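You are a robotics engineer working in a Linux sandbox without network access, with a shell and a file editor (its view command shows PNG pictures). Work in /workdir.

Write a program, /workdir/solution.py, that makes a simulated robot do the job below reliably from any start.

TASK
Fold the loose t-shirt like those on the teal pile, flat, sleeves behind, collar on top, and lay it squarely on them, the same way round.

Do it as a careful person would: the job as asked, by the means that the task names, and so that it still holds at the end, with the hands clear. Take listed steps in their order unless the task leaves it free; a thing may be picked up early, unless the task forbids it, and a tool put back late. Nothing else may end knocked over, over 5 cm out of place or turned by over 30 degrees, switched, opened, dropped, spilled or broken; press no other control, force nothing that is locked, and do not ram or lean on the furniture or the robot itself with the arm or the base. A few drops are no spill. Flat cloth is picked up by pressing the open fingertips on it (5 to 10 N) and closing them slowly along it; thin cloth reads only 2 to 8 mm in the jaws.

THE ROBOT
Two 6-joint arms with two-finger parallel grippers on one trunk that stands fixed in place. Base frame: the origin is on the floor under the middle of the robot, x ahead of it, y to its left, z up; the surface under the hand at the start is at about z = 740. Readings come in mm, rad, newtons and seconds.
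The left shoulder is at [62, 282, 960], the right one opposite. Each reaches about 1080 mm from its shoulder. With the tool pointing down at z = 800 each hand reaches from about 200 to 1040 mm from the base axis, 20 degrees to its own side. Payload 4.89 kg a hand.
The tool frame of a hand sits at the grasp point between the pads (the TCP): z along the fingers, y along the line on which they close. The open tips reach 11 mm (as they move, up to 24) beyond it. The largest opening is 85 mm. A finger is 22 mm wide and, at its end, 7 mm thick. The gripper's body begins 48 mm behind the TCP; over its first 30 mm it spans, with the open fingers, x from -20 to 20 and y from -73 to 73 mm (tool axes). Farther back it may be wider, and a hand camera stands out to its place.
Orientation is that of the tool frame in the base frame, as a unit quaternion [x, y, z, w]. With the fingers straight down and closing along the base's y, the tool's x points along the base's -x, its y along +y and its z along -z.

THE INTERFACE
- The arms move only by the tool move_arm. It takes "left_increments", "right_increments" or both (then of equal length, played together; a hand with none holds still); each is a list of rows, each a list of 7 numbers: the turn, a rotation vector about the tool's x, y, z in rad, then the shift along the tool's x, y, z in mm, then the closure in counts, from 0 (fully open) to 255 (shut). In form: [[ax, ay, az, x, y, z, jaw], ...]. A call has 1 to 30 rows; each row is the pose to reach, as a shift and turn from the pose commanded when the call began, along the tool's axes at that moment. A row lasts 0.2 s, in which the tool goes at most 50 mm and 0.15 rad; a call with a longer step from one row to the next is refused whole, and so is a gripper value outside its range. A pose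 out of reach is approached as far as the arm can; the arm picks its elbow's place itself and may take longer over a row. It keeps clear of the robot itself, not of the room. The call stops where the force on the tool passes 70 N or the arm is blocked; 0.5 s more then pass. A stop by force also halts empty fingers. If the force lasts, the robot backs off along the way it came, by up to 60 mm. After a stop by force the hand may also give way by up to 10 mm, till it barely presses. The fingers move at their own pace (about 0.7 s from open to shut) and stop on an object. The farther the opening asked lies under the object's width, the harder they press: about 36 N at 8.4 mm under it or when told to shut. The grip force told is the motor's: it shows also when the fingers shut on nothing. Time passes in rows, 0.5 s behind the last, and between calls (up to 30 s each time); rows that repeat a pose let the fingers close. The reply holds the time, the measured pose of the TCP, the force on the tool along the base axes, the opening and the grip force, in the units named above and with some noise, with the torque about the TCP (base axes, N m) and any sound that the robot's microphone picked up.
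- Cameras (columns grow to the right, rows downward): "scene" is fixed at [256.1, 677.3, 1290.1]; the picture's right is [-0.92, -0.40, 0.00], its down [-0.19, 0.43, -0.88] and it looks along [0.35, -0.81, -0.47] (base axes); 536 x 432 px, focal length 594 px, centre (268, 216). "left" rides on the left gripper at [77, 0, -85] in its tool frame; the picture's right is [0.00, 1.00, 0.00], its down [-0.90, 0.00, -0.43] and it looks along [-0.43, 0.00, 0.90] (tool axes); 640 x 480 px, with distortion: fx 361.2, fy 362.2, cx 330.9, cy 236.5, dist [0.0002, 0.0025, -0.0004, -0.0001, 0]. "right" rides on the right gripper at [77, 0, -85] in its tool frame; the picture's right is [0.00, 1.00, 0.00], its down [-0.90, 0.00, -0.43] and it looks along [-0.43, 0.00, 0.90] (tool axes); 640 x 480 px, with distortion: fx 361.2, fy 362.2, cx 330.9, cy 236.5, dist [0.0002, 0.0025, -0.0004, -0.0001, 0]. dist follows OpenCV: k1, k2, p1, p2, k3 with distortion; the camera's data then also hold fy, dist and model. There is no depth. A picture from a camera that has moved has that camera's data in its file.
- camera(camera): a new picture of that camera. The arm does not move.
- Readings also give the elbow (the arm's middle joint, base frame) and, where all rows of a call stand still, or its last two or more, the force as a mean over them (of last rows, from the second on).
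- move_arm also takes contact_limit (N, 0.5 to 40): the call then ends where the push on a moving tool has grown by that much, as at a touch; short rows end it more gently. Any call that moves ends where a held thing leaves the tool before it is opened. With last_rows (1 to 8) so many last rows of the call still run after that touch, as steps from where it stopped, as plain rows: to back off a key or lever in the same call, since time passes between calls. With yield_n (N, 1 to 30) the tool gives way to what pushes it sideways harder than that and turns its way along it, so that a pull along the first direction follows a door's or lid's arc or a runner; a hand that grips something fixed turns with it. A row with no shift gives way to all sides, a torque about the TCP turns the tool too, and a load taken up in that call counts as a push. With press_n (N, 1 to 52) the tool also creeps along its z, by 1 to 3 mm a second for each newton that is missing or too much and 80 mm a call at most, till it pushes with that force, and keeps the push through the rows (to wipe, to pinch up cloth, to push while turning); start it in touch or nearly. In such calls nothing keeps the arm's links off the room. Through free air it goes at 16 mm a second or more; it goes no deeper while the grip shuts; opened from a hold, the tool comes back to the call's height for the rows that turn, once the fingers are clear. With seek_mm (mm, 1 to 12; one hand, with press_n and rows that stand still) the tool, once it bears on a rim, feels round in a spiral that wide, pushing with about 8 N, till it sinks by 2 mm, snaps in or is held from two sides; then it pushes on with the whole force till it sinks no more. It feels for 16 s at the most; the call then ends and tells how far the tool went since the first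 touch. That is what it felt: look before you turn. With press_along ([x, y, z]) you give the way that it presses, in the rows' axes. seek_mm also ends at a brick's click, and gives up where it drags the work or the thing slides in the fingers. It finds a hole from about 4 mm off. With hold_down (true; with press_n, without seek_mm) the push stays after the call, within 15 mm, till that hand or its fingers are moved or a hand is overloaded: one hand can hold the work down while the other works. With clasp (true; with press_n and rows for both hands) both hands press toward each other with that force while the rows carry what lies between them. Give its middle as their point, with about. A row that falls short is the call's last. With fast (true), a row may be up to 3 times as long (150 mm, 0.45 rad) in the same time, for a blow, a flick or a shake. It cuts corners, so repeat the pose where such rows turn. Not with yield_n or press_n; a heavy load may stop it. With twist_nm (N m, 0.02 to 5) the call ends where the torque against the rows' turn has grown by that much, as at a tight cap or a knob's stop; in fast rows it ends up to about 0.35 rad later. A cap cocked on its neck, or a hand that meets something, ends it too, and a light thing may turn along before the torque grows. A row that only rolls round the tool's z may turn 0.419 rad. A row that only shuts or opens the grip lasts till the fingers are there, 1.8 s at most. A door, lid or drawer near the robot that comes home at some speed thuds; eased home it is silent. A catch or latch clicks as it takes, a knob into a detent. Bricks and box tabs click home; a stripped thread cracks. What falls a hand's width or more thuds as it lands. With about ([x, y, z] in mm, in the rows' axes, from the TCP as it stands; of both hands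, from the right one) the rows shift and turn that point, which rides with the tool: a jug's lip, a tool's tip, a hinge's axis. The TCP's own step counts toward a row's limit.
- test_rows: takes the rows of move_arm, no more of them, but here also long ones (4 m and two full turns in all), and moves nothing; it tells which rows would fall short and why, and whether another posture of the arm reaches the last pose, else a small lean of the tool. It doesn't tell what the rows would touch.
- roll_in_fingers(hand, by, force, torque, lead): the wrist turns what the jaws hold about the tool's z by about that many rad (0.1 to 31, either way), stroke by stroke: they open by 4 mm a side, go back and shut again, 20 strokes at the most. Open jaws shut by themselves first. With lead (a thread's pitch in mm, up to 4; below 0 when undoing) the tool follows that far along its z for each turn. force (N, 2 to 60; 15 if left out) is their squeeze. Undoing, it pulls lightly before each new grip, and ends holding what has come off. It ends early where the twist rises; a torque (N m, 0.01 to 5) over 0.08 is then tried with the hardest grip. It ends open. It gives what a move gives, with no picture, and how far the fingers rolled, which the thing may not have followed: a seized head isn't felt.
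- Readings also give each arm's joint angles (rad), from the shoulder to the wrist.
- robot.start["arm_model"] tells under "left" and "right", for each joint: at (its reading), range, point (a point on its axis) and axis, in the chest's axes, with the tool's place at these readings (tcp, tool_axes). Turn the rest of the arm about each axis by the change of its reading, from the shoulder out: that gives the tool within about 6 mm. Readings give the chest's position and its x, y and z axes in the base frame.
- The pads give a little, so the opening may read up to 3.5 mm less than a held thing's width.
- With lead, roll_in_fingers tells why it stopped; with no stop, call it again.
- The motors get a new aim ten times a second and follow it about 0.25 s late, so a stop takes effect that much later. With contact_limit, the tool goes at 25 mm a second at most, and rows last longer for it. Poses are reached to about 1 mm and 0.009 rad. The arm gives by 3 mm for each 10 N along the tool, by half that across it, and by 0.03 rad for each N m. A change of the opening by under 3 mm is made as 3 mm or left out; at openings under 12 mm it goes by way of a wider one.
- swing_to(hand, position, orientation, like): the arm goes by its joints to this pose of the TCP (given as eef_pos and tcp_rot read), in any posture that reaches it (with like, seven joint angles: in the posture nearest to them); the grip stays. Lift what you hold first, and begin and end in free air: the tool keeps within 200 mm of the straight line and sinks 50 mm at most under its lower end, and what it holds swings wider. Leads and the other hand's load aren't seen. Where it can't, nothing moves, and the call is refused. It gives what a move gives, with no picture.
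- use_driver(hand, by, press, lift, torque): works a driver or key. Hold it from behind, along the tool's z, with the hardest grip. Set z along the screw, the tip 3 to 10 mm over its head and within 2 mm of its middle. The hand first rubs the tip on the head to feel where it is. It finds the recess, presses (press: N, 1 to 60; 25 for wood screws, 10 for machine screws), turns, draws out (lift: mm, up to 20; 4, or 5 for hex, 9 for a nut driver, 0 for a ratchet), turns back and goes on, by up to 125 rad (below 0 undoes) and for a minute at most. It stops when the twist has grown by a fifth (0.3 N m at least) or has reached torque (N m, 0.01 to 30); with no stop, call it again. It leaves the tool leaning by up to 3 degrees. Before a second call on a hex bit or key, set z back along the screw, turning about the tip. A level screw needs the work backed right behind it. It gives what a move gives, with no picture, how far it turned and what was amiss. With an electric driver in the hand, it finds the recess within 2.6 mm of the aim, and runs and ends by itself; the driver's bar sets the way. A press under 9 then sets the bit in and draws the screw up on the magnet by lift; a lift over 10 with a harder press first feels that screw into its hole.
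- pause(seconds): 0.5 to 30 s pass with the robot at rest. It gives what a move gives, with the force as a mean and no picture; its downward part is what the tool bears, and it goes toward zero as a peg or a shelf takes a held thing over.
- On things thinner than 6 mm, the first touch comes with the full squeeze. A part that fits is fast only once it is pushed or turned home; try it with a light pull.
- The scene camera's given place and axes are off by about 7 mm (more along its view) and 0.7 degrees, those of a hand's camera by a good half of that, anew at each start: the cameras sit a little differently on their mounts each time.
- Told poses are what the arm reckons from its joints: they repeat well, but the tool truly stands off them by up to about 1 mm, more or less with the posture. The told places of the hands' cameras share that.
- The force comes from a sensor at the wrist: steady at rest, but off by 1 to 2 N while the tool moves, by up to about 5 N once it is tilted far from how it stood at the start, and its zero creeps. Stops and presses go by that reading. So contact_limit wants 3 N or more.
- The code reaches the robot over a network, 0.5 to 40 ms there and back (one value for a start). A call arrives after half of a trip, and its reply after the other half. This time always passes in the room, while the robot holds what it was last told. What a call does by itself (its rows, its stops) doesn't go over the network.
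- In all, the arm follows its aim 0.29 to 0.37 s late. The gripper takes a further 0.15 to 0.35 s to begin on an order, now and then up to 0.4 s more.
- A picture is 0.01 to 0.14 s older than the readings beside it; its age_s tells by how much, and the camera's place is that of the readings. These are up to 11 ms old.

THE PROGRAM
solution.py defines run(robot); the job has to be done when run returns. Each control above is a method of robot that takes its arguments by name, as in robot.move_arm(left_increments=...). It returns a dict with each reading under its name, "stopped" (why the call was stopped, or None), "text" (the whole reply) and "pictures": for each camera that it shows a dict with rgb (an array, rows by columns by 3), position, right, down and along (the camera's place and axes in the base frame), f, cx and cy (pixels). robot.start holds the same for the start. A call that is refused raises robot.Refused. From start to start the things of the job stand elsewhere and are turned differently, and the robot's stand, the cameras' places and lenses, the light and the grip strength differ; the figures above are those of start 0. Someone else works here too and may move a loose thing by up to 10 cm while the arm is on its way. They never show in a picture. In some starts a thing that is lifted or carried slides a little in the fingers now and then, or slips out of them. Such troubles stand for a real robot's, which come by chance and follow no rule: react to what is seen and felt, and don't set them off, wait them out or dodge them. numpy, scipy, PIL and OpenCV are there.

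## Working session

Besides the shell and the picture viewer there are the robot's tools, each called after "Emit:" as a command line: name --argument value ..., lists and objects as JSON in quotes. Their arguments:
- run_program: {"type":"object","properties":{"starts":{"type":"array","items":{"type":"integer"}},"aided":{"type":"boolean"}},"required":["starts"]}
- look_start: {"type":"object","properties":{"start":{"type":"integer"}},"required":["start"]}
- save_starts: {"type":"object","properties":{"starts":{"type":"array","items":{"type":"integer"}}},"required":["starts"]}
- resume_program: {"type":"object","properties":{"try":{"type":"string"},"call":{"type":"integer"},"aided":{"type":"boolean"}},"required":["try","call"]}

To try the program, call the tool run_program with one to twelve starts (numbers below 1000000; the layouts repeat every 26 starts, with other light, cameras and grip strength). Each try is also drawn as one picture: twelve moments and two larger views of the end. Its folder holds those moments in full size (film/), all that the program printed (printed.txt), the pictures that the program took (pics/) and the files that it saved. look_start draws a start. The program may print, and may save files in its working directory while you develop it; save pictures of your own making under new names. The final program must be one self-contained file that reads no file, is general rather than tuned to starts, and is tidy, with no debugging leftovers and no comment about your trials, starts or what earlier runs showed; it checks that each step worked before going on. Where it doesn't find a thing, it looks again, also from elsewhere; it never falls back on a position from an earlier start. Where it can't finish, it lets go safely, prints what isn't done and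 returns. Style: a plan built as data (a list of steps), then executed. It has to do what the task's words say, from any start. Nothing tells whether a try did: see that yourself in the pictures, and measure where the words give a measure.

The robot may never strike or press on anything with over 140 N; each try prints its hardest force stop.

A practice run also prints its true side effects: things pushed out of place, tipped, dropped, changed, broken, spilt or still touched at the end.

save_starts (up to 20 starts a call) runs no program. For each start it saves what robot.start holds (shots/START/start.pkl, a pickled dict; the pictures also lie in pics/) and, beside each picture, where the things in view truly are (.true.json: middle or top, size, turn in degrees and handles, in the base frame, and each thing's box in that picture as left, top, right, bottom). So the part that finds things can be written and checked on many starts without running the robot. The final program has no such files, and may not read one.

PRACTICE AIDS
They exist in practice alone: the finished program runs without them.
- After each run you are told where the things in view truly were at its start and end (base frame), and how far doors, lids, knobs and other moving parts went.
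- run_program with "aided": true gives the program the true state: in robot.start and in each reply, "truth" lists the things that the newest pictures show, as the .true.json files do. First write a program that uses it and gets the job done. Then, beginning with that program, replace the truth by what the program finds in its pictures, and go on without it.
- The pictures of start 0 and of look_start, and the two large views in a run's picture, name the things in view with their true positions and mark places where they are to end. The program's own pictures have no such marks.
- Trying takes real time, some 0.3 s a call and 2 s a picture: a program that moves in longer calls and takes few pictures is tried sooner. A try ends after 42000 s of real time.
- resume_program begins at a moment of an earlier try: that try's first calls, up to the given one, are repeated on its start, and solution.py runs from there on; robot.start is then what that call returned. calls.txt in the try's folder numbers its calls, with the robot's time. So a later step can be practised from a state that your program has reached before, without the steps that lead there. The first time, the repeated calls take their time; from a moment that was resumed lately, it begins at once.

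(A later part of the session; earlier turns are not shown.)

View /workdir/dev/t2.png

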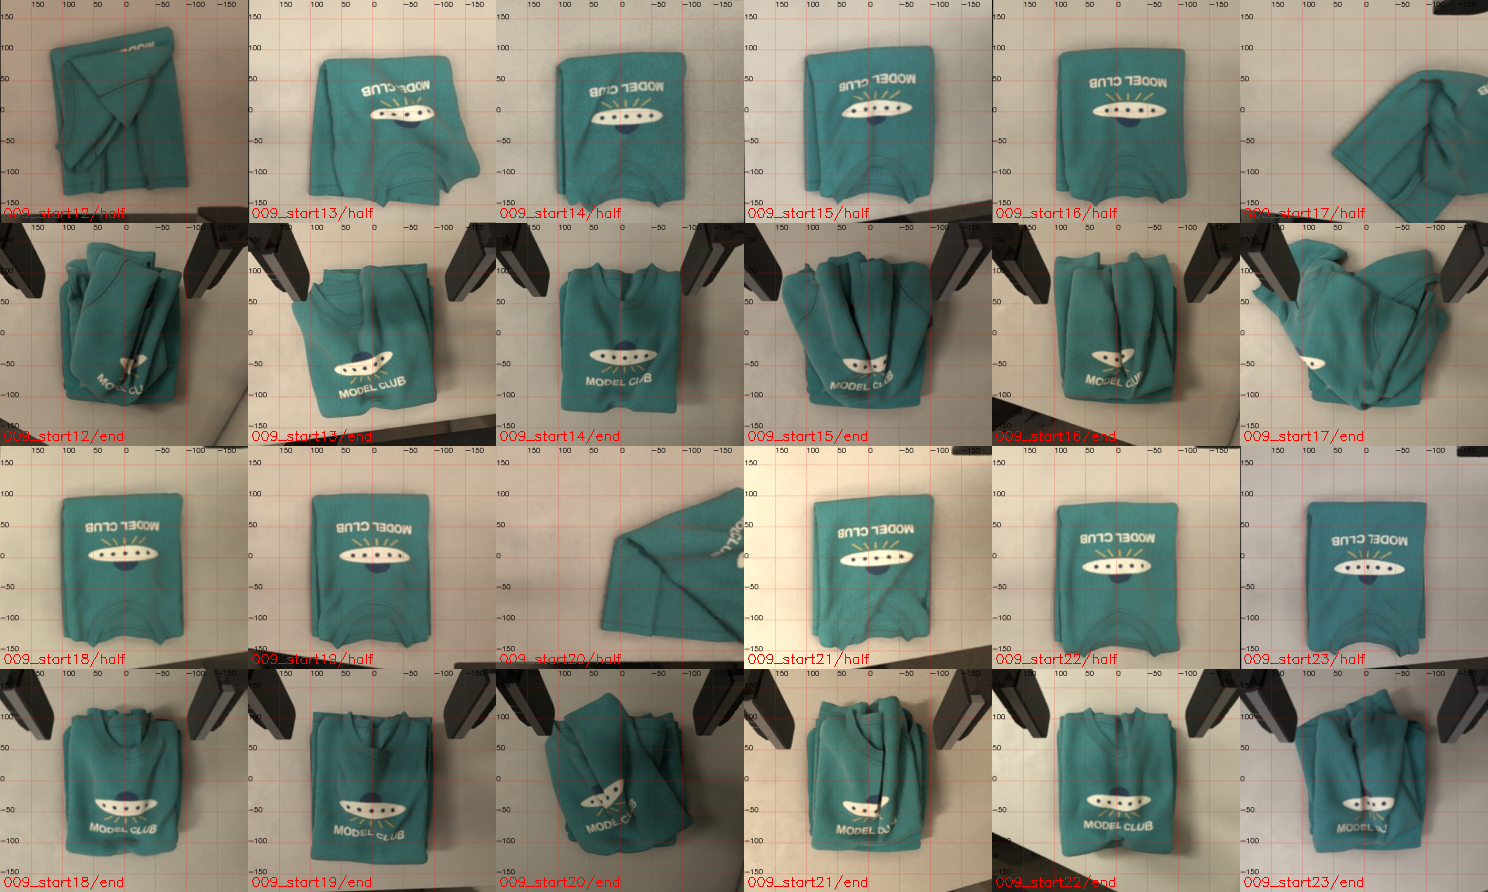

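View /workdir/dev/t.png

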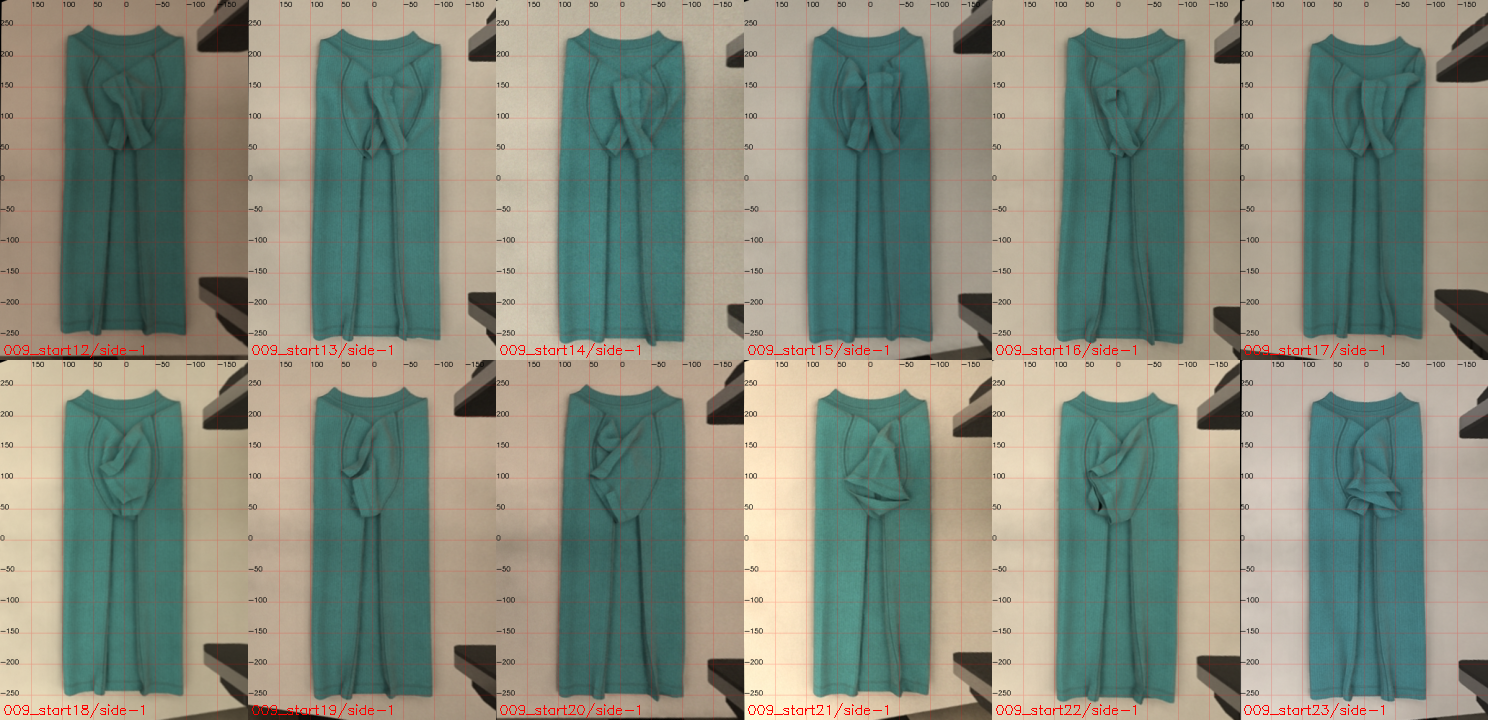

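```bash
cd /workdir; for s in 12 17 20; do echo == $s; sed -n '/^strip/,/^half/p' runs/009_start$s/log.txt | sed 's/np.float64//g; s/F\[[^]]*\]//g' | cut -c1-170 | grep -v '^fold'; done; echo; grep -h -A12 '^packet' runs/009_start{17,18,13}/log.txt | grep no: | cut -c1-160 | uniq | head -8; for s in $(seq 12 23); do echo $s $(grep -E '^(shut|over|lift|laid)' runs/009_start$s/log.txt | tail -n 5 | grep -oE ' (w|g)[0-9.]+' | tr -d '\n'); done
```

```text
== 12
strip 92.0 -95.0 10.0 481.0 [(101.0), (-97.0), (96.0), (-94.0)] {'left': (((490.0), (68.0)), 0, 32, -90, 8, (0, 0), 1), 'right': (((484.0), (-71.0)), 0, 32, 90, 8, (0, 0)
press t=47.7 L [800.7, 105.9, 767.3]  w32.4 g0.7 R [796.3, -33.1, 766.9]  w30.8 g0.2 
shut t=49.6 L [788.4, 106.3, 768.2]  w2.3 g6.8 R [782.4, -33.4, 767.5]  w1.2 g0.1 
over t=53.9 L [356.9, 102.5, 786.5]  w2.3 g6.8 R [364.2, -34.2, 787.6]  w0.0 g28.4 
half corners [(-2, -39, 22), (-5, 37, 25), (116, -2, 42), (103, 0, 6)] neck (125, 90, 26) top 57.0 {'lies_open': 0.28}
== 17
strip 87.0 -97.0 2.0 466.0 [(97.0), (-92.0), (95.0), (-94.0)] {'left': (((476.0), (63.0)), 0, 32, -90, 8, (0, 0), 1), 'right': (((467.0), (-73.0)), 0, 32, 90, 8, (0, 0), 
press t=49.0 L [786.2, 174.5, 767.0]  w32.0 g0.7 R [793.1, 39.5, 766.8]  w32.8 g0.4 
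shut t=51.5 L [772.3, 172.0, 767.7]  w3.6 g16.6 R [780.2, 37.2, 767.3]  w3.6 g5.4 
over t=55.8 L [362.6, 123.4, 791.3]  w3.2 g15.0 R [386.4, -10.4, 789.6]  w2.0 g42.1 
half corners [(-24, -53, 11), (14, -11, 17), (34, -138, 9), (59, -295, 1)] neck (37, -317, 21) top 46.0 {'lies_open': 0.39}
== 20
strip 86.0 -102.0 4.0 481.0 [(98.0), (-100.0), (94.0), (-103.0)] {'left': (((493.0), (62.0)), 0, 32, -90, 8, (0, 0), 1), 'right': (((482.0), (-78.0)), 0, 32, 90, 8, (0, 0
  no: left hand would fall short: row 8, 9, 10, 11 (row 8: the arm would meet the robot's body; short by 19.0 mm and 0.017 rad; another posture of the arm r
  no: left hand would fall short: row 9, 10, 11 (row 9: the arm would meet the robot's body; short by 66.0 mm and 0.052 rad; no clear posture reaches the la
  no: left hand would fall short: row 9, 10, 11 (row 9: the arm would meet the robot's body; short by 30.0 mm and 0.017 rad; no clear posture reaches the la
press t=53.5 L [699.2, 212.5, 768.0]  w31.6 g0.4 R [689.6, 71.2, 767.0]  w30.4 g0.2 
shut t=55.4 L [688.0, 211.0, 768.9]  w3.2 g23.8 R [675.7, 71.9, 767.7]  w2.8 g5.4 
over t=59.7 L [256.4, 213.2, 791.0]  w2.8 g22.3 R [266.6, 73.8, 789.9]  w2.4 g4.8 
half corners [(0, -219, 2), (4, -48, 17), (107, -195, 32), (148, -196, 5)] neck (86, -301, 2) top 55.0 {'lies_open': 0.37}

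  no: right hand would fall short: row 10, 11, 12, 13, 14, 15, 16 (row 10: joint 6 at its end (1 is at the shoulder); short by 17.0 mm and 1.868 rad; anothe
  no: right hand would fall short: row 7, 8, 9, 10, 11, 12, 13, 14 (row 7: joint 6 at its end (1 is at the shoulder); short by 45.0 mm and 1.606 rad; anothe
  no: right hand would fall short: row 10, 11, 12, 13, 14, 15, 16 (row 10: joint 6 at its end (1 is at the shoulder); short by 15.0 mm and 1.536 rad; anothe
12 w2.3 g6.8 w0.0 g28.4 w85.2 g0.1 w4.8 g6.5 w85.2 g0.1 w4.0 g3.3 w85.2 g0.1 w2.3 g36.1
13 w2.5 g8.8 w2.5 g3.2 w85.2 g0.1 w4.5 g22.7 w85.2 g0.2 w4.5 g23.0 w85.2 g0.0 w4.5 g23.1
14 w2.3 g19.0 w2.0 g8.0 w85.1 g0.0 w7.3 g18.2 w85.1 g0.0 w6.9 g17.0 w85.1 g0.0 w5.9 g15.9
15 w2.4 g25.3 w1.6 g26.3 w84.8 g0.1 w4.0 g25.3 w84.8 g0.2 w4.0 g25.3 w84.8 g0.1 w3.6 g25.4
16 w1.6 g37.9 w2.4 g11.7 w85.2 g0.1 w4.0 g37.9 w85.2 g0.1 w4.0 g38.0 w85.2 g0.1 w3.6 g38.0
17 w3.2 g15.0 w2.0 g42.1 w85.2 g0.1 w7.1 g23.1 w85.2 g0.1 w7.1 g22.6 w85.2 g0.0 w6.5 g20.0
18 w2.6 g31.7 w2.6 g31.7 w85.1 g0.0 w6.4 g26.9 w85.1 g0.1 w6.1 g25.9 w85.1 g0.0 w4.8 g22.0
19 w2.0 g38.1 w2.4 g38.2 w85.2 g0.1 w8.0 g9.4 w85.2 g0.1 w6.8 g3.8 w85.2 g0.0 w3.6 g38.1
20 w2.8 g22.3 w2.4 g4.8 w84.8 g0.1 w8.0 g6.3 w84.8 g0.0 w3.6 g30.9 w84.8 g0.1 w3.6 g31.3
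21 w2.7 g4.0 w2.4 g36.3 w85.3 g0.0 w4.1 g35.5 w85.3 g0.0 w4.1 g35.4 w85.3 g0.0 w3.5 g35.3
22 w2.3 g10.6 w2.7 g36.7 w85.1 g0.2 w6.8 g23.8 w85.1 g0.1 w6.5 g22.0 w85.1 g0.2 w4.9 g36.8
23 w2.4 g22.2 w4.0 g22.2 w85.2 g0.1 w7.6 g20.3 w85.2 g0.0 w7.2 g18.6 w85.2 g0.0 w5.5 g16.3
```

```bash
cd /workdir && ls && cat solution.py && cat dev/lib0.py
```

```text
dev
pics
runs
shots
solution.py
start0
import sys,os,time
def run(robot):
    exec(open('/workdir/dev/v2.py').read(),globals())
    b=Bot(robot); S=Frame(truth(b)); V=start_no()%12; T=pile(b); t0=time.time()
    kind,w,tilt,knock=[('C',26,35,0),('C',32,35,0),('C',26,35,35),('C',32,35,35),('C',26,0,35),('C',32,0,35),
                       ('T',26,35,0),('T',32,35,0),('T',26,35,35),('T',32,35,35),('T',26,0,35),('T',32,0,35)][V]
    mode=['hang','low','mid'][V%3]; tw,ins=[(40,-3),(48,6)][(V//3)%2]
    print('variant',kind,w,tilt,knock,mode,tw,ins)
    travel(b,left=([520,260,1150],ori(-90),85),right=([480,-430,1100],ori(0,20),85)); b.pic('left'); b.pic('right')
    travel(b,left=([520,420,1050],ori(-90),85),right=([520,-200,1150],ori(90),85)); b.pic('left'); b.pic('right')
    for sg in(1,-1):
        side(b,S,sg,kind,w,tilt,knock,sg<0)
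        P=look(b,S,'side%d'%sg); print(time.time()-t0)
        if sg>0:
            S=Fr(S(0,4),S.yaw)
    half(b,S,P,32,[30,0][V%2],35)
    P=look(b,S,'half',u=130,half=(180,200),z=752); b.pic('scene'); print(time.time()-t0)
    transfer(b,S,P,T,mode,tw,ins); print(time.time()-t0)
import numpy as np, cv2, time
from scipy.spatial.transform import Rotation as Rot, Slerp
DOWN=Rot.from_quat([0,1,0,0])
def ori(yaw=0,pitch=0,roll=0):
    """deg; pitch>0 tips fingers toward the hand's -x(back), roll about x"""
    return Rot.from_euler('z',yaw,degrees=True)*Rot.from_euler('y',pitch,degrees=True)*Rot.from_euler('x',roll,degrees=True)*DOWN
def jaw(w): return float(np.clip(255*(1-w/85.),0,255))
class Bot:
    def __init__(s,robot):
        s.r=robot; s.last=robot.start; s.p={}; s.R={}; s.j={}
        s.sync()
        for h in('left','right'):
            w=s.last[h+'_gripper_width']; s.j[h]=255 if s.last[h+'_finger_force']>5 else jaw(w)
    def sync(s,hands=('left','right')):
        for h in hands:
            s.p[h]=np.array(s.last[h+'_eef_pos'],float); s.R[h]=Rot.from_quat(s.last[h+'_tcp_rot'])
    def show(s,tag=''):
        l=s.last
        print(tag,'t=%.1f'%l['time_s'],*[f"{h[0].upper()} {l[h+'_eef_pos']} F{l[h+'_contact_force']} w{l[h+'_gripper_width']} g{l[h+'_finger_force']}" for h in('left','right')],l['stopped'] or '',flush=True)
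    def rows(s,paths,**kw):
        """paths: hand -> list of (p,R,jaw)"""
        n=len(next(iter(paths.values())))
        for a in range(0,n,30):
            args={}
            for h,path in paths.items():
                Ri=s.R[h].inv()
                args[h+'_increments']=[[*map(float,(Ri*R).as_rotvec()),*map(float,Ri.apply(p-s.p[h])),float(j)] for p,R,j in path[a:a+30]]
            s.last=s.r.move_arm(**args,**kw)
            for h,path in paths.items():
                s.p[h],s.R[h],s.j[h]=path[a:a+30][-1]
            if s.last['stopped'] or kw.get('press_n') or kw.get('contact_limit'):
                s.sync(paths)
                if s.last['stopped']:
                    print('STOP',s.last['stopped']); break
        return s.last
    def go(s,step=45,astep=.14,n=None,hold=0,kw={},**goals):
        """goals: hand=(p,R,width) any may be None, or list of these"""
        goals={h:(g if isinstance(g,list) else [g]) for h,g in goals.items()}
        cur={h:(s.p[h],s.R[h],s.j[h]) for h in goals}; paths={h:[] for h in goals}
        for k in range(len(next(iter(goals.values())))):
            nxt={}; m=n or 1
            for h,g in goals.items():
                p,R,w=g[k]; c=cur[h]
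                nxt[h]=(c[0] if p is None else np.array(p,float),c[1] if R is None else R,c[2] if w is None else jaw(w))
                m=max(m,int(np.ceil(np.linalg.norm(nxt[h][0]-c[0])/step)),int(np.ceil((c[1].inv()*nxt[h][1]).magnitude()/astep)))
            for h in goals:
                c,e=cur[h],nxt[h]; rv=(c[1].inv()*e[1]).as_rotvec()
                for i in range(1,m+1):
                    t=i/m; paths[h].append((c[0]+t*(e[0]-c[0]),c[1]*Rot.from_rotvec(t*rv),c[2]+t*(e[2]-c[2])))
            cur=nxt
        for h in goals: paths[h]+=[paths[h][-1]]*hold
        return s.rows(paths,**kw)
    def pic(s,c): return s.r.camera(camera=c)['pictures'][c]
def project(pic,P):
    d=np.asarray(P,float)-np.array(pic['position']); z=d@np.array(pic['along'])
    x=d@np.array(pic['right'])/z; y=d@np.array(pic['down'])/z
    if 'dist' in pic:
        k1,k2,p1,p2,k3=pic['dist']; r=x*x+y*y; g=1+r*(k1+r*(k2+r*k3))
        x,y=x*g+2*p1*x*y+p2*(r+2*x*x),y*g+p1*(r+2*y*y)+2*p2*x*y
    return np.stack([pic['f']*x+pic['cx'],pic.get('fy',pic['f'])*y+pic['cy']],-1)
def ortho(pic,c,yaw,half=(300,330),z=742,res=1.):
    """up = along yaw direction, left = its left"""
    u=np.arange(half[0],-half[0],-res); v=np.arange(half[1],-half[1],-res)
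    U,V=np.meshgrid(u,v,indexing='ij'); a=np.radians(yaw)
    P=np.stack([c[0]+U*np.cos(a)-V*np.sin(a),c[1]+U*np.sin(a)+V*np.cos(a),np.full(U.shape,float(z))],-1)
    m=project(pic,P).astype(np.float32)
    return cv2.remap(pic['rgb'],m[...,0],m[...,1],cv2.INTER_LINEAR)
def loadpic(f):
    import json
    p=json.load(open(f[:-4]+'.json')); p['rgb']=cv2.imread(f)[:,:,::-1].copy(); return p
def grid(im,half,res=1.,step=50):
    im=im[:,:,::-1].copy(); ov=im.copy()
    for u in range(-(half[0]//step)*step,half[0],step):
        y=int((half[0]-u)/res); cv2.line(ov,(0,y),(im.shape[1],y),(0,0,255),1); cv2.putText(im,str(u),(0,y),0,.35,(0,0,0),1); cv2.putText(ov,str(u),(0,y),0,.35,(0,0,0),1)
    for v in range(-(half[1]//step)*step,half[1],step):
        x=int((half[1]-v)/res); cv2.line(ov,(x,0),(x,im.shape[0]),(0,0,255),1); cv2.putText(im,str(v),(x,10),0,.35,(0,0,0),1); cv2.putText(ov,str(v),(x,10),0,.35,(0,0,0),1)
    return cv2.addWeighted(im,.75,ov,.25,0)
def tip(w): return 24-13*(w/85.)**2
def truth(b,name='teal t-shirt'):
    for t in b.last.get('truth',[]) or []:
        if t['name']==name: return t
class Frame:
    def __init__(s,t):
        c=np.array(t['own_corners'])[:,:2]; s.o=(c[0]+c[1])/2; d=np.array(t['neck'][:2])-s.o; s.d=d/np.linalg.norm(d); s.n=np.array([-s.d[1],s.d[0]]); s.yaw=np.degrees(np.arctan2(s.d[1],s.d[0]))
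    def __call__(s,u,v,z=0): return np.array([*(s.o+u*s.d+v*s.n),740+z])
def lookat(eye,target,up=(0,0,1)):
    """tool pose whose camera is at eye and looks at target; picture up ~ up"""
    eye=np.array(eye,float); a=np.array(target,float)-eye; a/=np.linalg.norm(a)
    r=np.cross(a,up); r/=np.linalg.norm(r); d=np.cross(a,r)
    C=np.array([[0,1,0],[-.9027,0,-.4304],[-.4304,0,.9027]]).T
    R=Rot.from_matrix(np.stack([r,d,a],1)@C.T)
    return eye-R.apply([77,0,-85]),R
def pinch(b,press=7,n=8,**g):
    """g: hand=(xy,R,w)"""
    b.go(**{h:([p[0],p[1],740+tip(w)+14],R,w) for h,(p,R,w) in g.items()},hold=1)
    for h,(p,R,w) in g.items():
        b.go(**{h:([p[0],p[1],740+tip(w)-5],None,None)},step=3,kw=dict(contact_limit=3)); b.show('touch')
    b.go(**{h:(None,None,None) for h in g},n=3,kw=dict(press_n=press)); b.show('press')
    b.go(**{h:(None,None,0) for h in g},n=n,hold=2,kw=dict(press_n=press)); b.show('shut')
def start_no():
    import os,re
    return int(re.search(r'start(\d+)',os.getcwd()).group(1))
def tcp(tipp,R,w=5): return np.array(tipp,float)-R.apply([0,0,tip(w)])
def tr(b,S,tag=''):
    t=truth(b)
    if not t: return print(tag,'no truth')
    f=lambda p:(round((np.array(p[:2])-S.o)@S.d),round((np.array(p[:2])-S.o)@S.n),round(p[2]-740))
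    print(tag,'corners',[f(p) for p in t['own_corners']],'neck',f(t['neck']),'top',t['top_z']-740,{k:v for k,v in t.items() if k not in('own_corners','neck','top_z','corners','box','name','centre')},flush=True)
def pinch2(b,g,press=6,n=2,above=4,thick=3):
    """g: hand -> (centre xy at start, centre xy at end, R, w)"""
    b.go(**{h:[([p[0],p[1],740+tip(w)+45],R,w),([p[0],p[1],740+tip(w)+thick+above],R,w)] for h,(p,q,R,w) in g.items()})
    b.go(**{h:(None,None,None) for h in g},n=2,kw=dict(press_n=press)); b.show('press')
    b.go(**{h:([q[0],q[1],b.p[h][2]],None,0) for h,(p,q,R,w) in g.items()},n=n,hold=1,kw=dict(press_n=press)); b.show('shut')
def wrap(a): return (a+180)%360-180
def top(b,S,name,u=250,half=(290,200),hand='left',v=0):
    sg=1 if hand=='left' else -1; o='right' if hand=='left' else 'left'
    b.go(**{hand:(S(u,v+sg*70,330),ori(S.yaw-sg*90),85),o:([480,-sg*400,960],ori(sg*30),None)})
    p=b.pic(hand); cv2.imwrite(name+'.png',grid(ortho(p,S(u,v),S.yaw,half,748),half)); tr(b,S,name)
def fold(b,S,grips,line,tilt=0,zend=18,sweep=0,zs=12,hk=.75,N=12,wo=28,press=6,slack=8,thick=3,zup=60):
    """grips: hand -> (edge point uv, outward normal angle (deg, shirt frame), w, tool yaw (shirt frame), inset); line: (point uv, normal uv toward the flap)"""
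    P0,n=map(np.array,line); g={}; info={}
    for h,(e,ang,w,yaw,ins) in grips.items():
        m=np.array([np.cos(np.radians(ang)),np.sin(np.radians(ang))]); o=np.array(e)-m*(3+ins); i=o-m*w
        g[h]=(S(*(o+i)/2),S(*(i+2*m)),ori(S.yaw+yaw),w); info[h]=(i+2*m,m,yaw,wrap(2*(np.degrees(np.arctan2(n[1],n[0]))-ang)))
    b.go(**{h:[(np.r_[b.p[h][:2],max(b.p[h][2],740+zup+24)],None,None),(p+[0,0,zup+24],R,w),([p[0],p[1],740+tip(w)+thick+2],R,w)] for h,(p,q,R,w) in g.items()})
    b.go(**{h:(None,None,None) for h in g},n=3,kw=dict(press_n=press)); b.show('press')
    b.go(**{h:([q[0],q[1],b.p[h][2]],None,0) for h,(p,q,R,w) in g.items()},n=5,hold=1,kw=dict(press_n=press)); b.show('shut')
    n3=S(*n)-S(0,0); ax=np.cross(n3,[0,0,1]); paths={h:[] for h in g}; out={}
    for h in g:
        i,m,yaw,dy=info[h]; l=(i-P0)@n
        for k in np.arange(1,N+1)/N:
            a=np.pi*k; R=Rot.from_rotvec(ax*np.radians(tilt)*k)*ori(S.yaw+yaw+dy*k)
            uv=i+n*(l*np.cos(a)-l+slack*k); paths[h].append((tcp(S(*uv,2+hk*l*np.sin(a)+(zend-2)*k),R),R,255))
        m2=m-2*(m@n)*n; out[h]=(uv,m2,R)
    b.rows(paths); b.show('over')
    b.go(**{h:(None,None,wo) for h in g})
    if sweep:
        b.go(**{h:[(tcp(S(*(uv+m*5),zs+wo/2*np.sin(np.radians(tilt))),R,wo),None,None),(tcp(S(*(uv+m*sweep),zs+wo/2*np.sin(np.radians(tilt))),R,wo),None,None),(tcp(S(*(uv+m*(sweep+10)),60),R,wo),None,None)] for h,(uv,m,R) in out.items()},step=18)
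    else:
        b.go(**{h:(b.p[h]-b.R[h].apply([0,0,40])+[0,0,10],None,None) for h in g},step=25)
    b.show('off')
```

```bash
cd /workdir && cat dev/v2.py && cat dev/tops.py dev/tile.py
```

```text
exec(open('/workdir/dev/lib0.py').read(),globals())
import builtins
LOG=open('log.txt','a')
def print(*a,**k): builtins.print(*a,file=LOG,flush=True)
def unit(a): return np.array([np.cos(np.radians(a)),np.sin(np.radians(a))])
class Fr(Frame):
    def __init__(s,o,yaw): s.o=np.array(o[:2],float); s.yaw=yaw; s.d=unit(yaw); s.n=unit(yaw+90)
def inc(b,h,L):
    Ri=b.R[h].inv(); return [[*map(float,(Ri*R).as_rotvec()),*map(float,Ri.apply(np.array(p)-b.p[h])),float(j)] for p,R,j in L]
def heading(h,R):
    """yaw on the branch that the wrist can hold"""
    y=R.apply([0,1,0]); a=np.degrees(np.arctan2(-y[0],y[1]))
    return (a+240)%360-240 if h=='left' else (a+120)%360-120
def via(b,h,p,R,j):
    a0,a1=heading(h,b.R[h]),heading(h,R)
    return [((b.p[h]+np.array(p))/2,ori((a0+a1)/2),j),(np.array(p,float),R,j)]
def fits(b,paths):
    r=b.r.test_rows(**{h+'_increments':inc(b,h,L) for h,L in paths.items()})
    ok='short' not in r['text']
    if not ok: print('  no:',r['text'][:150].replace('\n',' '))
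    return ok
_rows=Bot.rows
def rows(s,paths,**kw):
    r=_rows(s,paths,**kw)
    for h in paths:
        e=np.linalg.norm(np.array(r[h+'_eef_pos'])-s.p[h])
        if e>7: print('SHORT',h,round(e)); s.sync(paths)
    return r
Bot.rows=rows
def W(j): return 85*(1-j/255)
def travel(b,**g):
    b.go(**{h:[(p,R,W(j)) for p,R,j in via(b,h,p_,R_,b.j[h] if w is None else jaw(w))] for h,(p_,R_,w) in g.items()},step=49,astep=.148)
def teal(rgb):
    f=cv2.GaussianBlur(rgb.astype(np.float32),(0,0),.8); return ((f[...,1]-f[...,0])/(f.sum(-1)+25)>.075).astype(np.uint8)
def look(b,S,name,u=250,half=(290,200),hand='left',v=0,z=748,other=True,hgt=330):
    sg=1 if hand=='left' else -1; o='right' if hand=='left' else 'left'
    g={hand:(S(u,v+sg*70,hgt),ori(S.yaw-sg*90),85)}
    if other: g[o]=([480,-sg*400,960],ori(sg*90),None)
    travel(b,**g)
    p=b.pic(hand); im=ortho(p,S(u,v),S.yaw,half,z); cv2.imwrite(name+'.png',grid(im,half)); tr(b,S,name)
    m=teal(im); n,lab=cv2.connectedComponents(m); k=np.bincount(lab[half[0]-80:half[0]+80,half[1]-60:half[1]+60].ravel())[1:].argmax()+1
    r,c=np.nonzero(lab==k); return np.c_[u+half[0]-r,v+half[1]-c].astype(float)
def ext(P,axis,at,sign,wid=8):
    q=P[np.abs(P[:,1-axis]-at)<wid]; return sign*np.max(sign*q[:,axis])
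def grab(b,g,press=6,thick=3,n=5):
    b.go(**{h:([p[0],p[1],740+tip(w)+thick+2],R,w) for h,(p,q,R,w) in g.items()},step=35)
    b.go(**{h:(None,None,None) for h in g},n=3,kw=dict(press_n=press)); b.show('press')
    b.go(**{h:([q[0],q[1],b.p[h][2]],None,0) for h,(p,q,R,w) in g.items()},n=n,hold=1,kw=dict(press_n=press)); b.show('shut')
def fold(b,S,options,line,zend=20,knock=0,hk=.75,N=12,wo=30,press=6,thick=3,zup=70):
    """options: list of (grips,tilt); grips: hand -> (edge uv, normal, w, tool yaw, inset, end offset uv, yaw share)"""
    P0,n=map(np.array,line); n3=S(*n)-S(0,0); ax=np.cross(n3,[0,0,1])
    for grips,tilt in options:
        g={};paths={};outs={};test={}
        for h,(e,ang,w,yaw,ins,off,ys) in grips.items():
            m=unit(ang); o=np.array(e)-m*ins; i=o-m*(w-2); dy=ys*wrap(2*(np.degrees(np.arctan2(n[1],n[0]))-ang))
            g[h]=(S(*(o-m*w/2)),S(*i),ori(S.yaw+yaw),w); l=(i-P0)@n; paths[h]=[]
            for k in np.arange(1,N+1)/N:
                a=np.pi*k; R=Rot.from_rotvec(ax*np.radians(tilt)*k)*ori(S.yaw+yaw+dy*k)
                uv=i+n*(l*np.cos(a)-l)+np.array(off)*k; paths[h].append((tcp(S(*uv,2+hk*l*np.sin(a)+(zend-2)*k),R),R,255))
            m2=S(*(m-2*(m@n)*n))-S(0,0); p=paths[h][-1][0]; up=np.array([0,0,1.])
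            if knock: outs[h]=[p+m2*knock/2+up*(4+wo/2*np.sin(np.radians(tilt))),p+m2*knock+up*(8+wo/2*np.sin(np.radians(tilt))),p+m2*knock+up*60]
            else: outs[h]=[p-R.apply([0,0,20])+5*up,p-R.apply([0,0,40])+10*up,p-R.apply([0,0,40])+40*up]
            test[h]=via(b,h,g[h][0]+[0,0,zup+24],g[h][2],170)+[(g[h][0]+[0,0,24],g[h][2],170)]+paths[h][2::3]+[(q,R,170) for q in outs[h][1:]]
        if fits(b,test): break
    print('fold tilt',tilt,{h:x[0] for h,x in grips.items()})
    travel(b,**{h:(p+[0,0,zup+24],R,w) for h,(p,q,R,w) in g.items()})
    b.pic('left');b.pic('right')
    grab(b,g,press,thick)
    b.rows(paths); b.show('over')
    b.go(**{h:(None,None,wo) for h in g})
    b.go(**{h:[(q,None,None) for q in outs[h]] for h in g},step=25)
def side(b,S,sg,kind,w,tilt,knock,second):
    (e,ang,off,ys)={'C':((333,248),116,(6,18),.8),'T':((398,250),60,(0,6),1)}[kind]
    hs,hh=('left','right') if sg>0 else ('right','left')
    def G(hs,hh): return {hs:((e[0],sg*e[1]),sg*ang,w,sg*(ang-90),7,(off[0],sg*off[1]),ys),hh:((22,sg*182),sg*90,30,180,7,(0,sg*6),1)}
    opts=[(G(*a),t) for t in ([tilt,tilt*.7,tilt*.4,0] if tilt else [0]) for a in((hs,hh),(hh,hs))]
    fold(b,S,opts,((0,sg*103),(0,sg)),knock=knock,zend=26 if second else 20)
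def half(b,S,P,w=32,tilt=30,knock=35):
    vl,vr=ext(P,1,440,1),ext(P,1,440,-1); u0=ext(P,0,0,-1); g={}
    for h,v,yaw in(('left',vl-24,-90),('right',vr+24,90)): g[h]=((ext(P,0,v,1,2),v),0,w,yaw,8,(0,0),1)
    un=ext(P,0,(vl+vr)/2,1,3); print('strip',vl,vr,u0,un,[ext(P,1,u,s) for u in(20,240) for s in(1,-1)],g)
    fold(b,S,[(g,t) for t in ([tilt,tilt*.7,tilt*.4,0] if tilt else [0])],(((u0+un)/2-2,0),(1,0)),zend=28,knock=knock,N=18,hk=.7,thick=8)
def transfer(b,S,P,T,mode,w=40,ins=-2,lean0=0):
    vl,vr=ext(P,1,190,1),ext(P,1,190,-1); vm=(vl+vr)/2; ua,ub=ext(P,0,vm+60,1),ext(P,0,vm-60,1); uc=ext(P,0,vm,1); u0=ext(P,0,vm,-1)
    yaw=S.yaw-np.degrees(np.arctan2(ua-ub,120)); print('packet',vl,vr,ua,uc,ub,u0,yaw-S.yaw)
    K=Fr(S(uc,vm),yaw); R0=ori(yaw+90); g={'right':(K(-ins-w/2,0),K(-ins-w+5,0),R0,w)}
    travel(b,left=([450,430,1000],ori(-90),None),right=(g['right'][0]+[0,0,110],R0,w)); b.pic('right')
    grab(b,g,7,10,6); b.pic('right'); b.pic('scene')
    top=41; d=ins+w-5; ue=-122+d-12   # end of the grip, pile frame
    i=K(-d,0); Rend=ori(T.yaw-90); ax=np.r_[T.n,0]
    for lean in(lean0,-8,-15,-22,-30):
        if lean>lean0: continue
        Rl=lambda k:Rot.from_rotvec(-ax*np.radians(lean)*k)*Rend
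        if mode=='hang':
            H=290
            A=[(K(-d+10,0,70),R0),(K(-d+10,0,160),R0),(K(-d+10,0,H),R0)]
            q=T(150,0,H); Bp=[(A[-1][0]+(q-A[-1][0])*k,ori(yaw+90+(T.yaw-yaw-180)*k)) for k in(.25,.5,.75,1)]
            C=[(T(150,0,top+200),Rend),(T(60,0,top+175),Rl(.2)),(T(-20,0,top+115),Rl(.6)),(T(ue+15,0,top+55),Rl(1)),(T(ue,0,top+24),Rl(1))]
        else:
            H={'low':105,'mid':170}[mode]
            A=[(K(-d+20,0,H*.6),R0),(K(-d+50,0,H),R0)]
            p0=A[-1][0];p3=T(170,0,H);p1=p0+np.r_[K.d,0]*170;p2=p3+np.r_[T.d,0]*170
            Bp=[((1-k)**3*p0+3*k*(1-k)**2*p1+3*k*k*(1-k)*p2+k**3*p3,ori(yaw+90+(T.yaw-yaw-180)*k)) for k in np.arange(1,9)/8]
            C=[(T(60,0,min(H,150)),Rl(.3)),(T(-20,0,min(H,120)),Rl(.6)),(T(ue+15,0,top+45),Rl(1)),(T(ue,0,top+24),Rl(1))]
        A,Bp,C=[[(tcp(p,R),R,0) for p,R in L] for L in(A,Bp,C)]
        pe,Re,_=C[-1]; O=[pe+np.r_[T.d,0]*-12+[0,0,14],pe+np.r_[T.d,0]*-12+[0,0,70]]
        if fits(b,{'right':[(p,R,255) for p,R,_ in A+Bp+C]+[(o,Re,170) for o in O]}): break
    print('transfer',mode,'lean',lean)
    b.go(right=A,step=28); b.show('lift'); b.pic('scene'); b.pic('left')
    b.go(right=Bp,step=35,hold=2); b.show('carry'); b.pic('scene'); b.pic('right'); tr(b,T,'carry')
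    b.go(right=C,step=22); b.show('laid'); b.pic('scene'); b.pic('right'); tr(b,T,'laid')
    b.go(right=(None,None,36)); b.go(right=[(o,None,None) for o in O],step=25)
    b.go(right=(T(0,0,200),Rend,None))
    travel(b,right=(T(30,0,260),ori(T.yaw,22),85)); p=b.pic('right'); b.pic('scene'); tr(b,T,'end')
    cv2.imwrite('end.png',grid(ortho(p,T(0,0),T.yaw,(180,200),795),(180,200))); print([t for t in b.last['truth'] if 'folded' in t['name']])
def pile(b):
    t=max((t for t in b.last['truth'] if 'folded' in t['name']),key=lambda t:t['centre'][2]); return Fr(t['centre'],t['yaw']+90)
import sys,cv2,numpy as np
cols=int(sys.argv[1]); sc=float(sys.argv[2]); ims=[]
for f in sys.argv[3:]:
    im=cv2.imread(f); im=cv2.resize(im,None,fx=sc,fy=sc,interpolation=cv2.INTER_AREA); cv2.putText(im,'/'.join(f.split('/')[-2:])[:-4],(3,im.shape[0]-6),0,.45,(0,0,255),1); ims.append(im)
H=max(i.shape[0] for i in ims);W=max(i.shape[1] for i in ims)
ims=[cv2.copyMakeBorder(i,0,H-i.shape[0],0,W-i.shape[1],0) for i in ims]
while len(ims)%cols: ims.append(np.zeros_like(ims[0]))
cv2.imwrite('/workdir/dev/t.png',np.vstack([np.hstack(ims[i:i+cols]) for i in range(0,len(ims),cols)]))
import sys,cv2,numpy as np
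# tile.py out cols width files...
out,cols,w=sys.argv[1],int(sys.argv[2]),int(sys.argv[3]); ims=[]
for f in sys.argv[4:]:
    im=cv2.imread(f); im=cv2.resize(im,(w,w*3//4),interpolation=cv2.INTER_AREA); cv2.putText(im,f.split('/')[-1][:-4],(3,14),0,.45,(0,0,255),1); ims.append(im)
while len(ims)%cols: ims.append(np.zeros_like(ims[0]))
cv2.imwrite(out,np.vstack([np.hstack(ims[i:i+cols]) for i in range(0,len(ims),cols)]))
```

```bash
cd /workdir && ls runs runs/009_start17 runs/009_start17/pics runs/009_start17/film; cat runs/009_start17/log.txt; python3 dev/tops.py 6 0.8 runs/009_start*/half.png; cp dev/t.png dev/t1.png; python3 dev/tops.py 6 0.8 runs/009_start*/end.png
```

```text
runs:
003_start2
004_start0
005_start0
006_start12
006_start38
006_start64
006_start90
007_start0
007_start1
007_start10
007_start11
007_start2
007_start3
007_start4
007_start5
007_start6
007_start7
007_start8
007_start9
008_start0
009_start12
009_start13
009_start14
009_start15
009_start16
009_start17
009_start18
009_start19
009_start20
009_start21
009_start22
009_start23

runs/009_start17:
calls.txt
end.png
film
film.png
half.png
log.txt
pics
printed.txt
side-1.png
side1.png
solution.py

runs/009_start17/film:
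00_0s.png
01_12s.png
02_25s.png
03_31s.png
04_43s.png
05_56s.png
06_62s.png
07_69s.png
08_78s.png
09_78s.png
10_89s.png
11_89s.png

runs/009_start17/pics:
000_left.json
000_left.png
000_right.json
000_right.png
000_scene.json
000_scene.png
002_left.json
002_left.png
003_right.json
003_right.png
006_left.json
006_left.png
007_right.json
007_right.png
010_left.json
010_left.png
011_right.json
011_right.png
022_left.json
022_left.png
025_left.json
025_left.png
026_right.json
026_right.png
037_left.json
037_left.png
040_left.json
040_left.png
041_right.json
041_right.png
052_left.json
052_left.png
053_scene.json
053_scene.png
055_right.json
055_right.png
060_right.json
060_right.png
061_scene.json
061_scene.png
068_scene.json
068_scene.png
069_left.json
069_left.png
072_scene.json
072_scene.png
073_right.json
073_right.png
075_scene.json
075_scene.png
076_right.json
076_right.png
082_right.json
082_right.png
083_scene.json
083_scene.png
variant C 32 0 35 mid 48 6
fold tilt 0 {'left': (333, 248), 'right': (22, 182)}
press t=13.2 L [658.7, 320.5, 765.3] F[-0.8, -0.3, 6.7] w32.5 g0.4 R [347.6, 215.5, 764.2] F[-0.7, -1.7, 7.2] w29.6 g0.4 
shut t=15.1 L [665.6, 310.1, 766.2] F[-1.2, 1.2, 8.0] w3.2 g41.6 R [349.5, 203.2, 765.1] F[0.7, 1.4, 5.5] w4.8 g4.7 
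over t=18.1 L [696.2, 104.6, 780.6] F[0.7, -0.4, -0.6] w3.2 g42.5 R [358.7, 120.5, 781.2] F[0.3, 0.1, 0.6] w4.8 g4.1 
side1 corners [(-4, -175, 2), (3, 40, 24), (397, 3, 35), (382, -271, 2)] neck (480, 3, 2) top 39.0 {'lies_open': 0.78}
529.7771992683411
fold tilt 0 {'right': (333, -248), 'left': (22, -182)}
press t=31.9 L [385.9, -99.6, 765.3] F[-0.4, 0.3, 6.4] w30.8 g0.9 R [712.9, -127.4, 764.5] F[-1.1, -0.3, 6.8] w30.8 g0.7 
shut t=33.8 L [383.9, -85.3, 766.2] F[0.5, -2.2, 5.0] w3.2 g6.6 R [716.2, -114.1, 765.4] F[-1.0, -2.0, 6.0] w4.1 g14.7 
over t=36.9 L [374.4, -3.1, 787.4] F[0.8, -0.3, -0.3] w3.2 g7.5 R [698.2, 92.5, 787.0] F[0.2, -0.2, 0.6] w4.1 g14.0 
side-1 corners [(1, -44, 20), (2, 32, 23), (394, -10, 20), (405, -16, 39)] neck (478, -7, 2) top 43.0 {'lies_open': 0.52}
1202.0313384532928
strip 87.0 -97.0 2.0 466.0 [np.float64(97.0), np.float64(-92.0), np.float64(95.0), np.float64(-94.0)] {'left': ((np.float64(476.0), np.float64(63.0)), 0, 32, -90, 8, (0, 0), 1), 'right': ((np.float64(467.0), np.float64(-73.0)), 0, 32, 90, 8, (0, 0), 1)}
fold tilt 0 {'left': (np.float64(476.0), np.float64(63.0)), 'right': (np.float64(467.0), np.float64(-73.0))}
press t=49.0 L [786.2, 174.5, 767.0] F[-1.8, 0.3, 7.0] w32.0 g0.7 R [793.1, 39.5, 766.8] F[0.2, -0.7, 4.5] w32.8 g0.4 
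shut t=51.5 L [772.3, 172.0, 767.7] F[1.0, 0.5, 6.4] w3.6 g16.6 R [780.2, 37.2, 767.3] F[1.6, -0.6, 6.1] w3.6 g5.4 
over t=55.8 L [362.6, 123.4, 791.3] F[0.0, -0.5, 0.2] w3.2 g15.0 R [386.4, -10.4, 789.6] F[0.8, -0.1, 0.4] w2.0 g42.1 
half corners [(-24, -53, 11), (14, -11, 17), (34, -138, 9), (59, -295, 1)] neck (37, -317, 21) top 46.0 {'lies_open': 0.39}
1853.287956237793
packet -69.0 -199.0 190.0 195.0 187.0 -27.0 -1.4320961841646467
press t=67.1 L [449.9, 429.9, 999.2] F[0.1, -0.4, -0.5] w85.2 g0.1 R [523.8, -54.3, 768.2] F[-0.2, -1.0, 5.3] w48.8 g0.4 
shut t=69.2 L [449.9, 429.8, 999.1] F[0.1, -0.4, -0.6] w85.2 g0.1 R [505.8, -55.9, 771.0] F[2.9, -0.7, 7.2] w7.1 g23.1 
  no: right hand would fall short: row 10, 11, 12, 13, 14, 15, 16 (row 10: joint 6 at its end (1 is at the shoulder); short by 17.0 mm and 1.868 rad; anothe
  no: right hand would fall short: row 10, 11, 12, 13, 14, 15, 16 (row 10: joint 6 at its end (1 is at the shoulder); short by 17.0 mm and 1.868 rad; anothe
  no: right hand would fall short: row 10, 11, 12, 13, 14, 15, 16 (row 10: joint 6 at its end (1 is at the shoulder); short by 17.0 mm and 1.868 rad; anothe
  no: right hand would fall short: row 10, 11, 12, 13, 14, 15, 16 (row 10: joint 6 at its end (1 is at the shoulder); short by 17.0 mm and 1.868 rad; anothe
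  no: right hand would fall short: row 10, 11, 12, 13, 14, 15, 16 (row 10: joint 6 at its end (1 is at the shoulder); short by 17.0 mm and 1.868 rad; anothe
transfer mid lean -30
lift t=71.6 L [450.0, 429.9, 999.1] F[0.2, -0.4, -0.8] w85.2 g0.1 R [554.7, -51.9, 930.3] F[0.3, 0.2, -0.7] w7.1 g22.6 
carry t=77.6 L [450.8, 429.6, 999.2] F[0.3, 0.0, -0.5] w85.2 g0.1 R [702.1, -421.7, 929.9] F[0.3, 0.2, -0.7] w6.5 g20.2 
carry corners [(334, -16, 11), (268, -40, 16), (205, 1, 32), (175, 150, 1)] neck (183, 147, 17) top 190.0 {'lies_open': 0.24}
laid t=81.2 L [450.8, 429.7, 999.2] F[0.2, 0.0, -0.1] w85.2 g0.0 R [458.6, -426.6, 823.7] F[1.4, 0.8, -0.4] w6.5 g20.0 
laid corners [(112, -131, 20), (72, -107, 59), (45, -28, 49), (144, 112, 1)] neck (100, 109, 38) top 82.0 {'lies_open': 0.36}
end corners [(112, -131, 19), (72, -108, 55), (47, -28, 49), (144, 112, 1)] neck (100, 109, 38) top 82.0 {'lies_open': 0.37}
[{'name': 'folded teal t-shirt', 'centre': [529.0, -425.0, 771.0], 'size': [215.0, 244.0, 21.0], 'yaw': -89.0, 'tilt': 0, 'foot_top_z': [761.0, 781.0]}]
3039.083113193512
```

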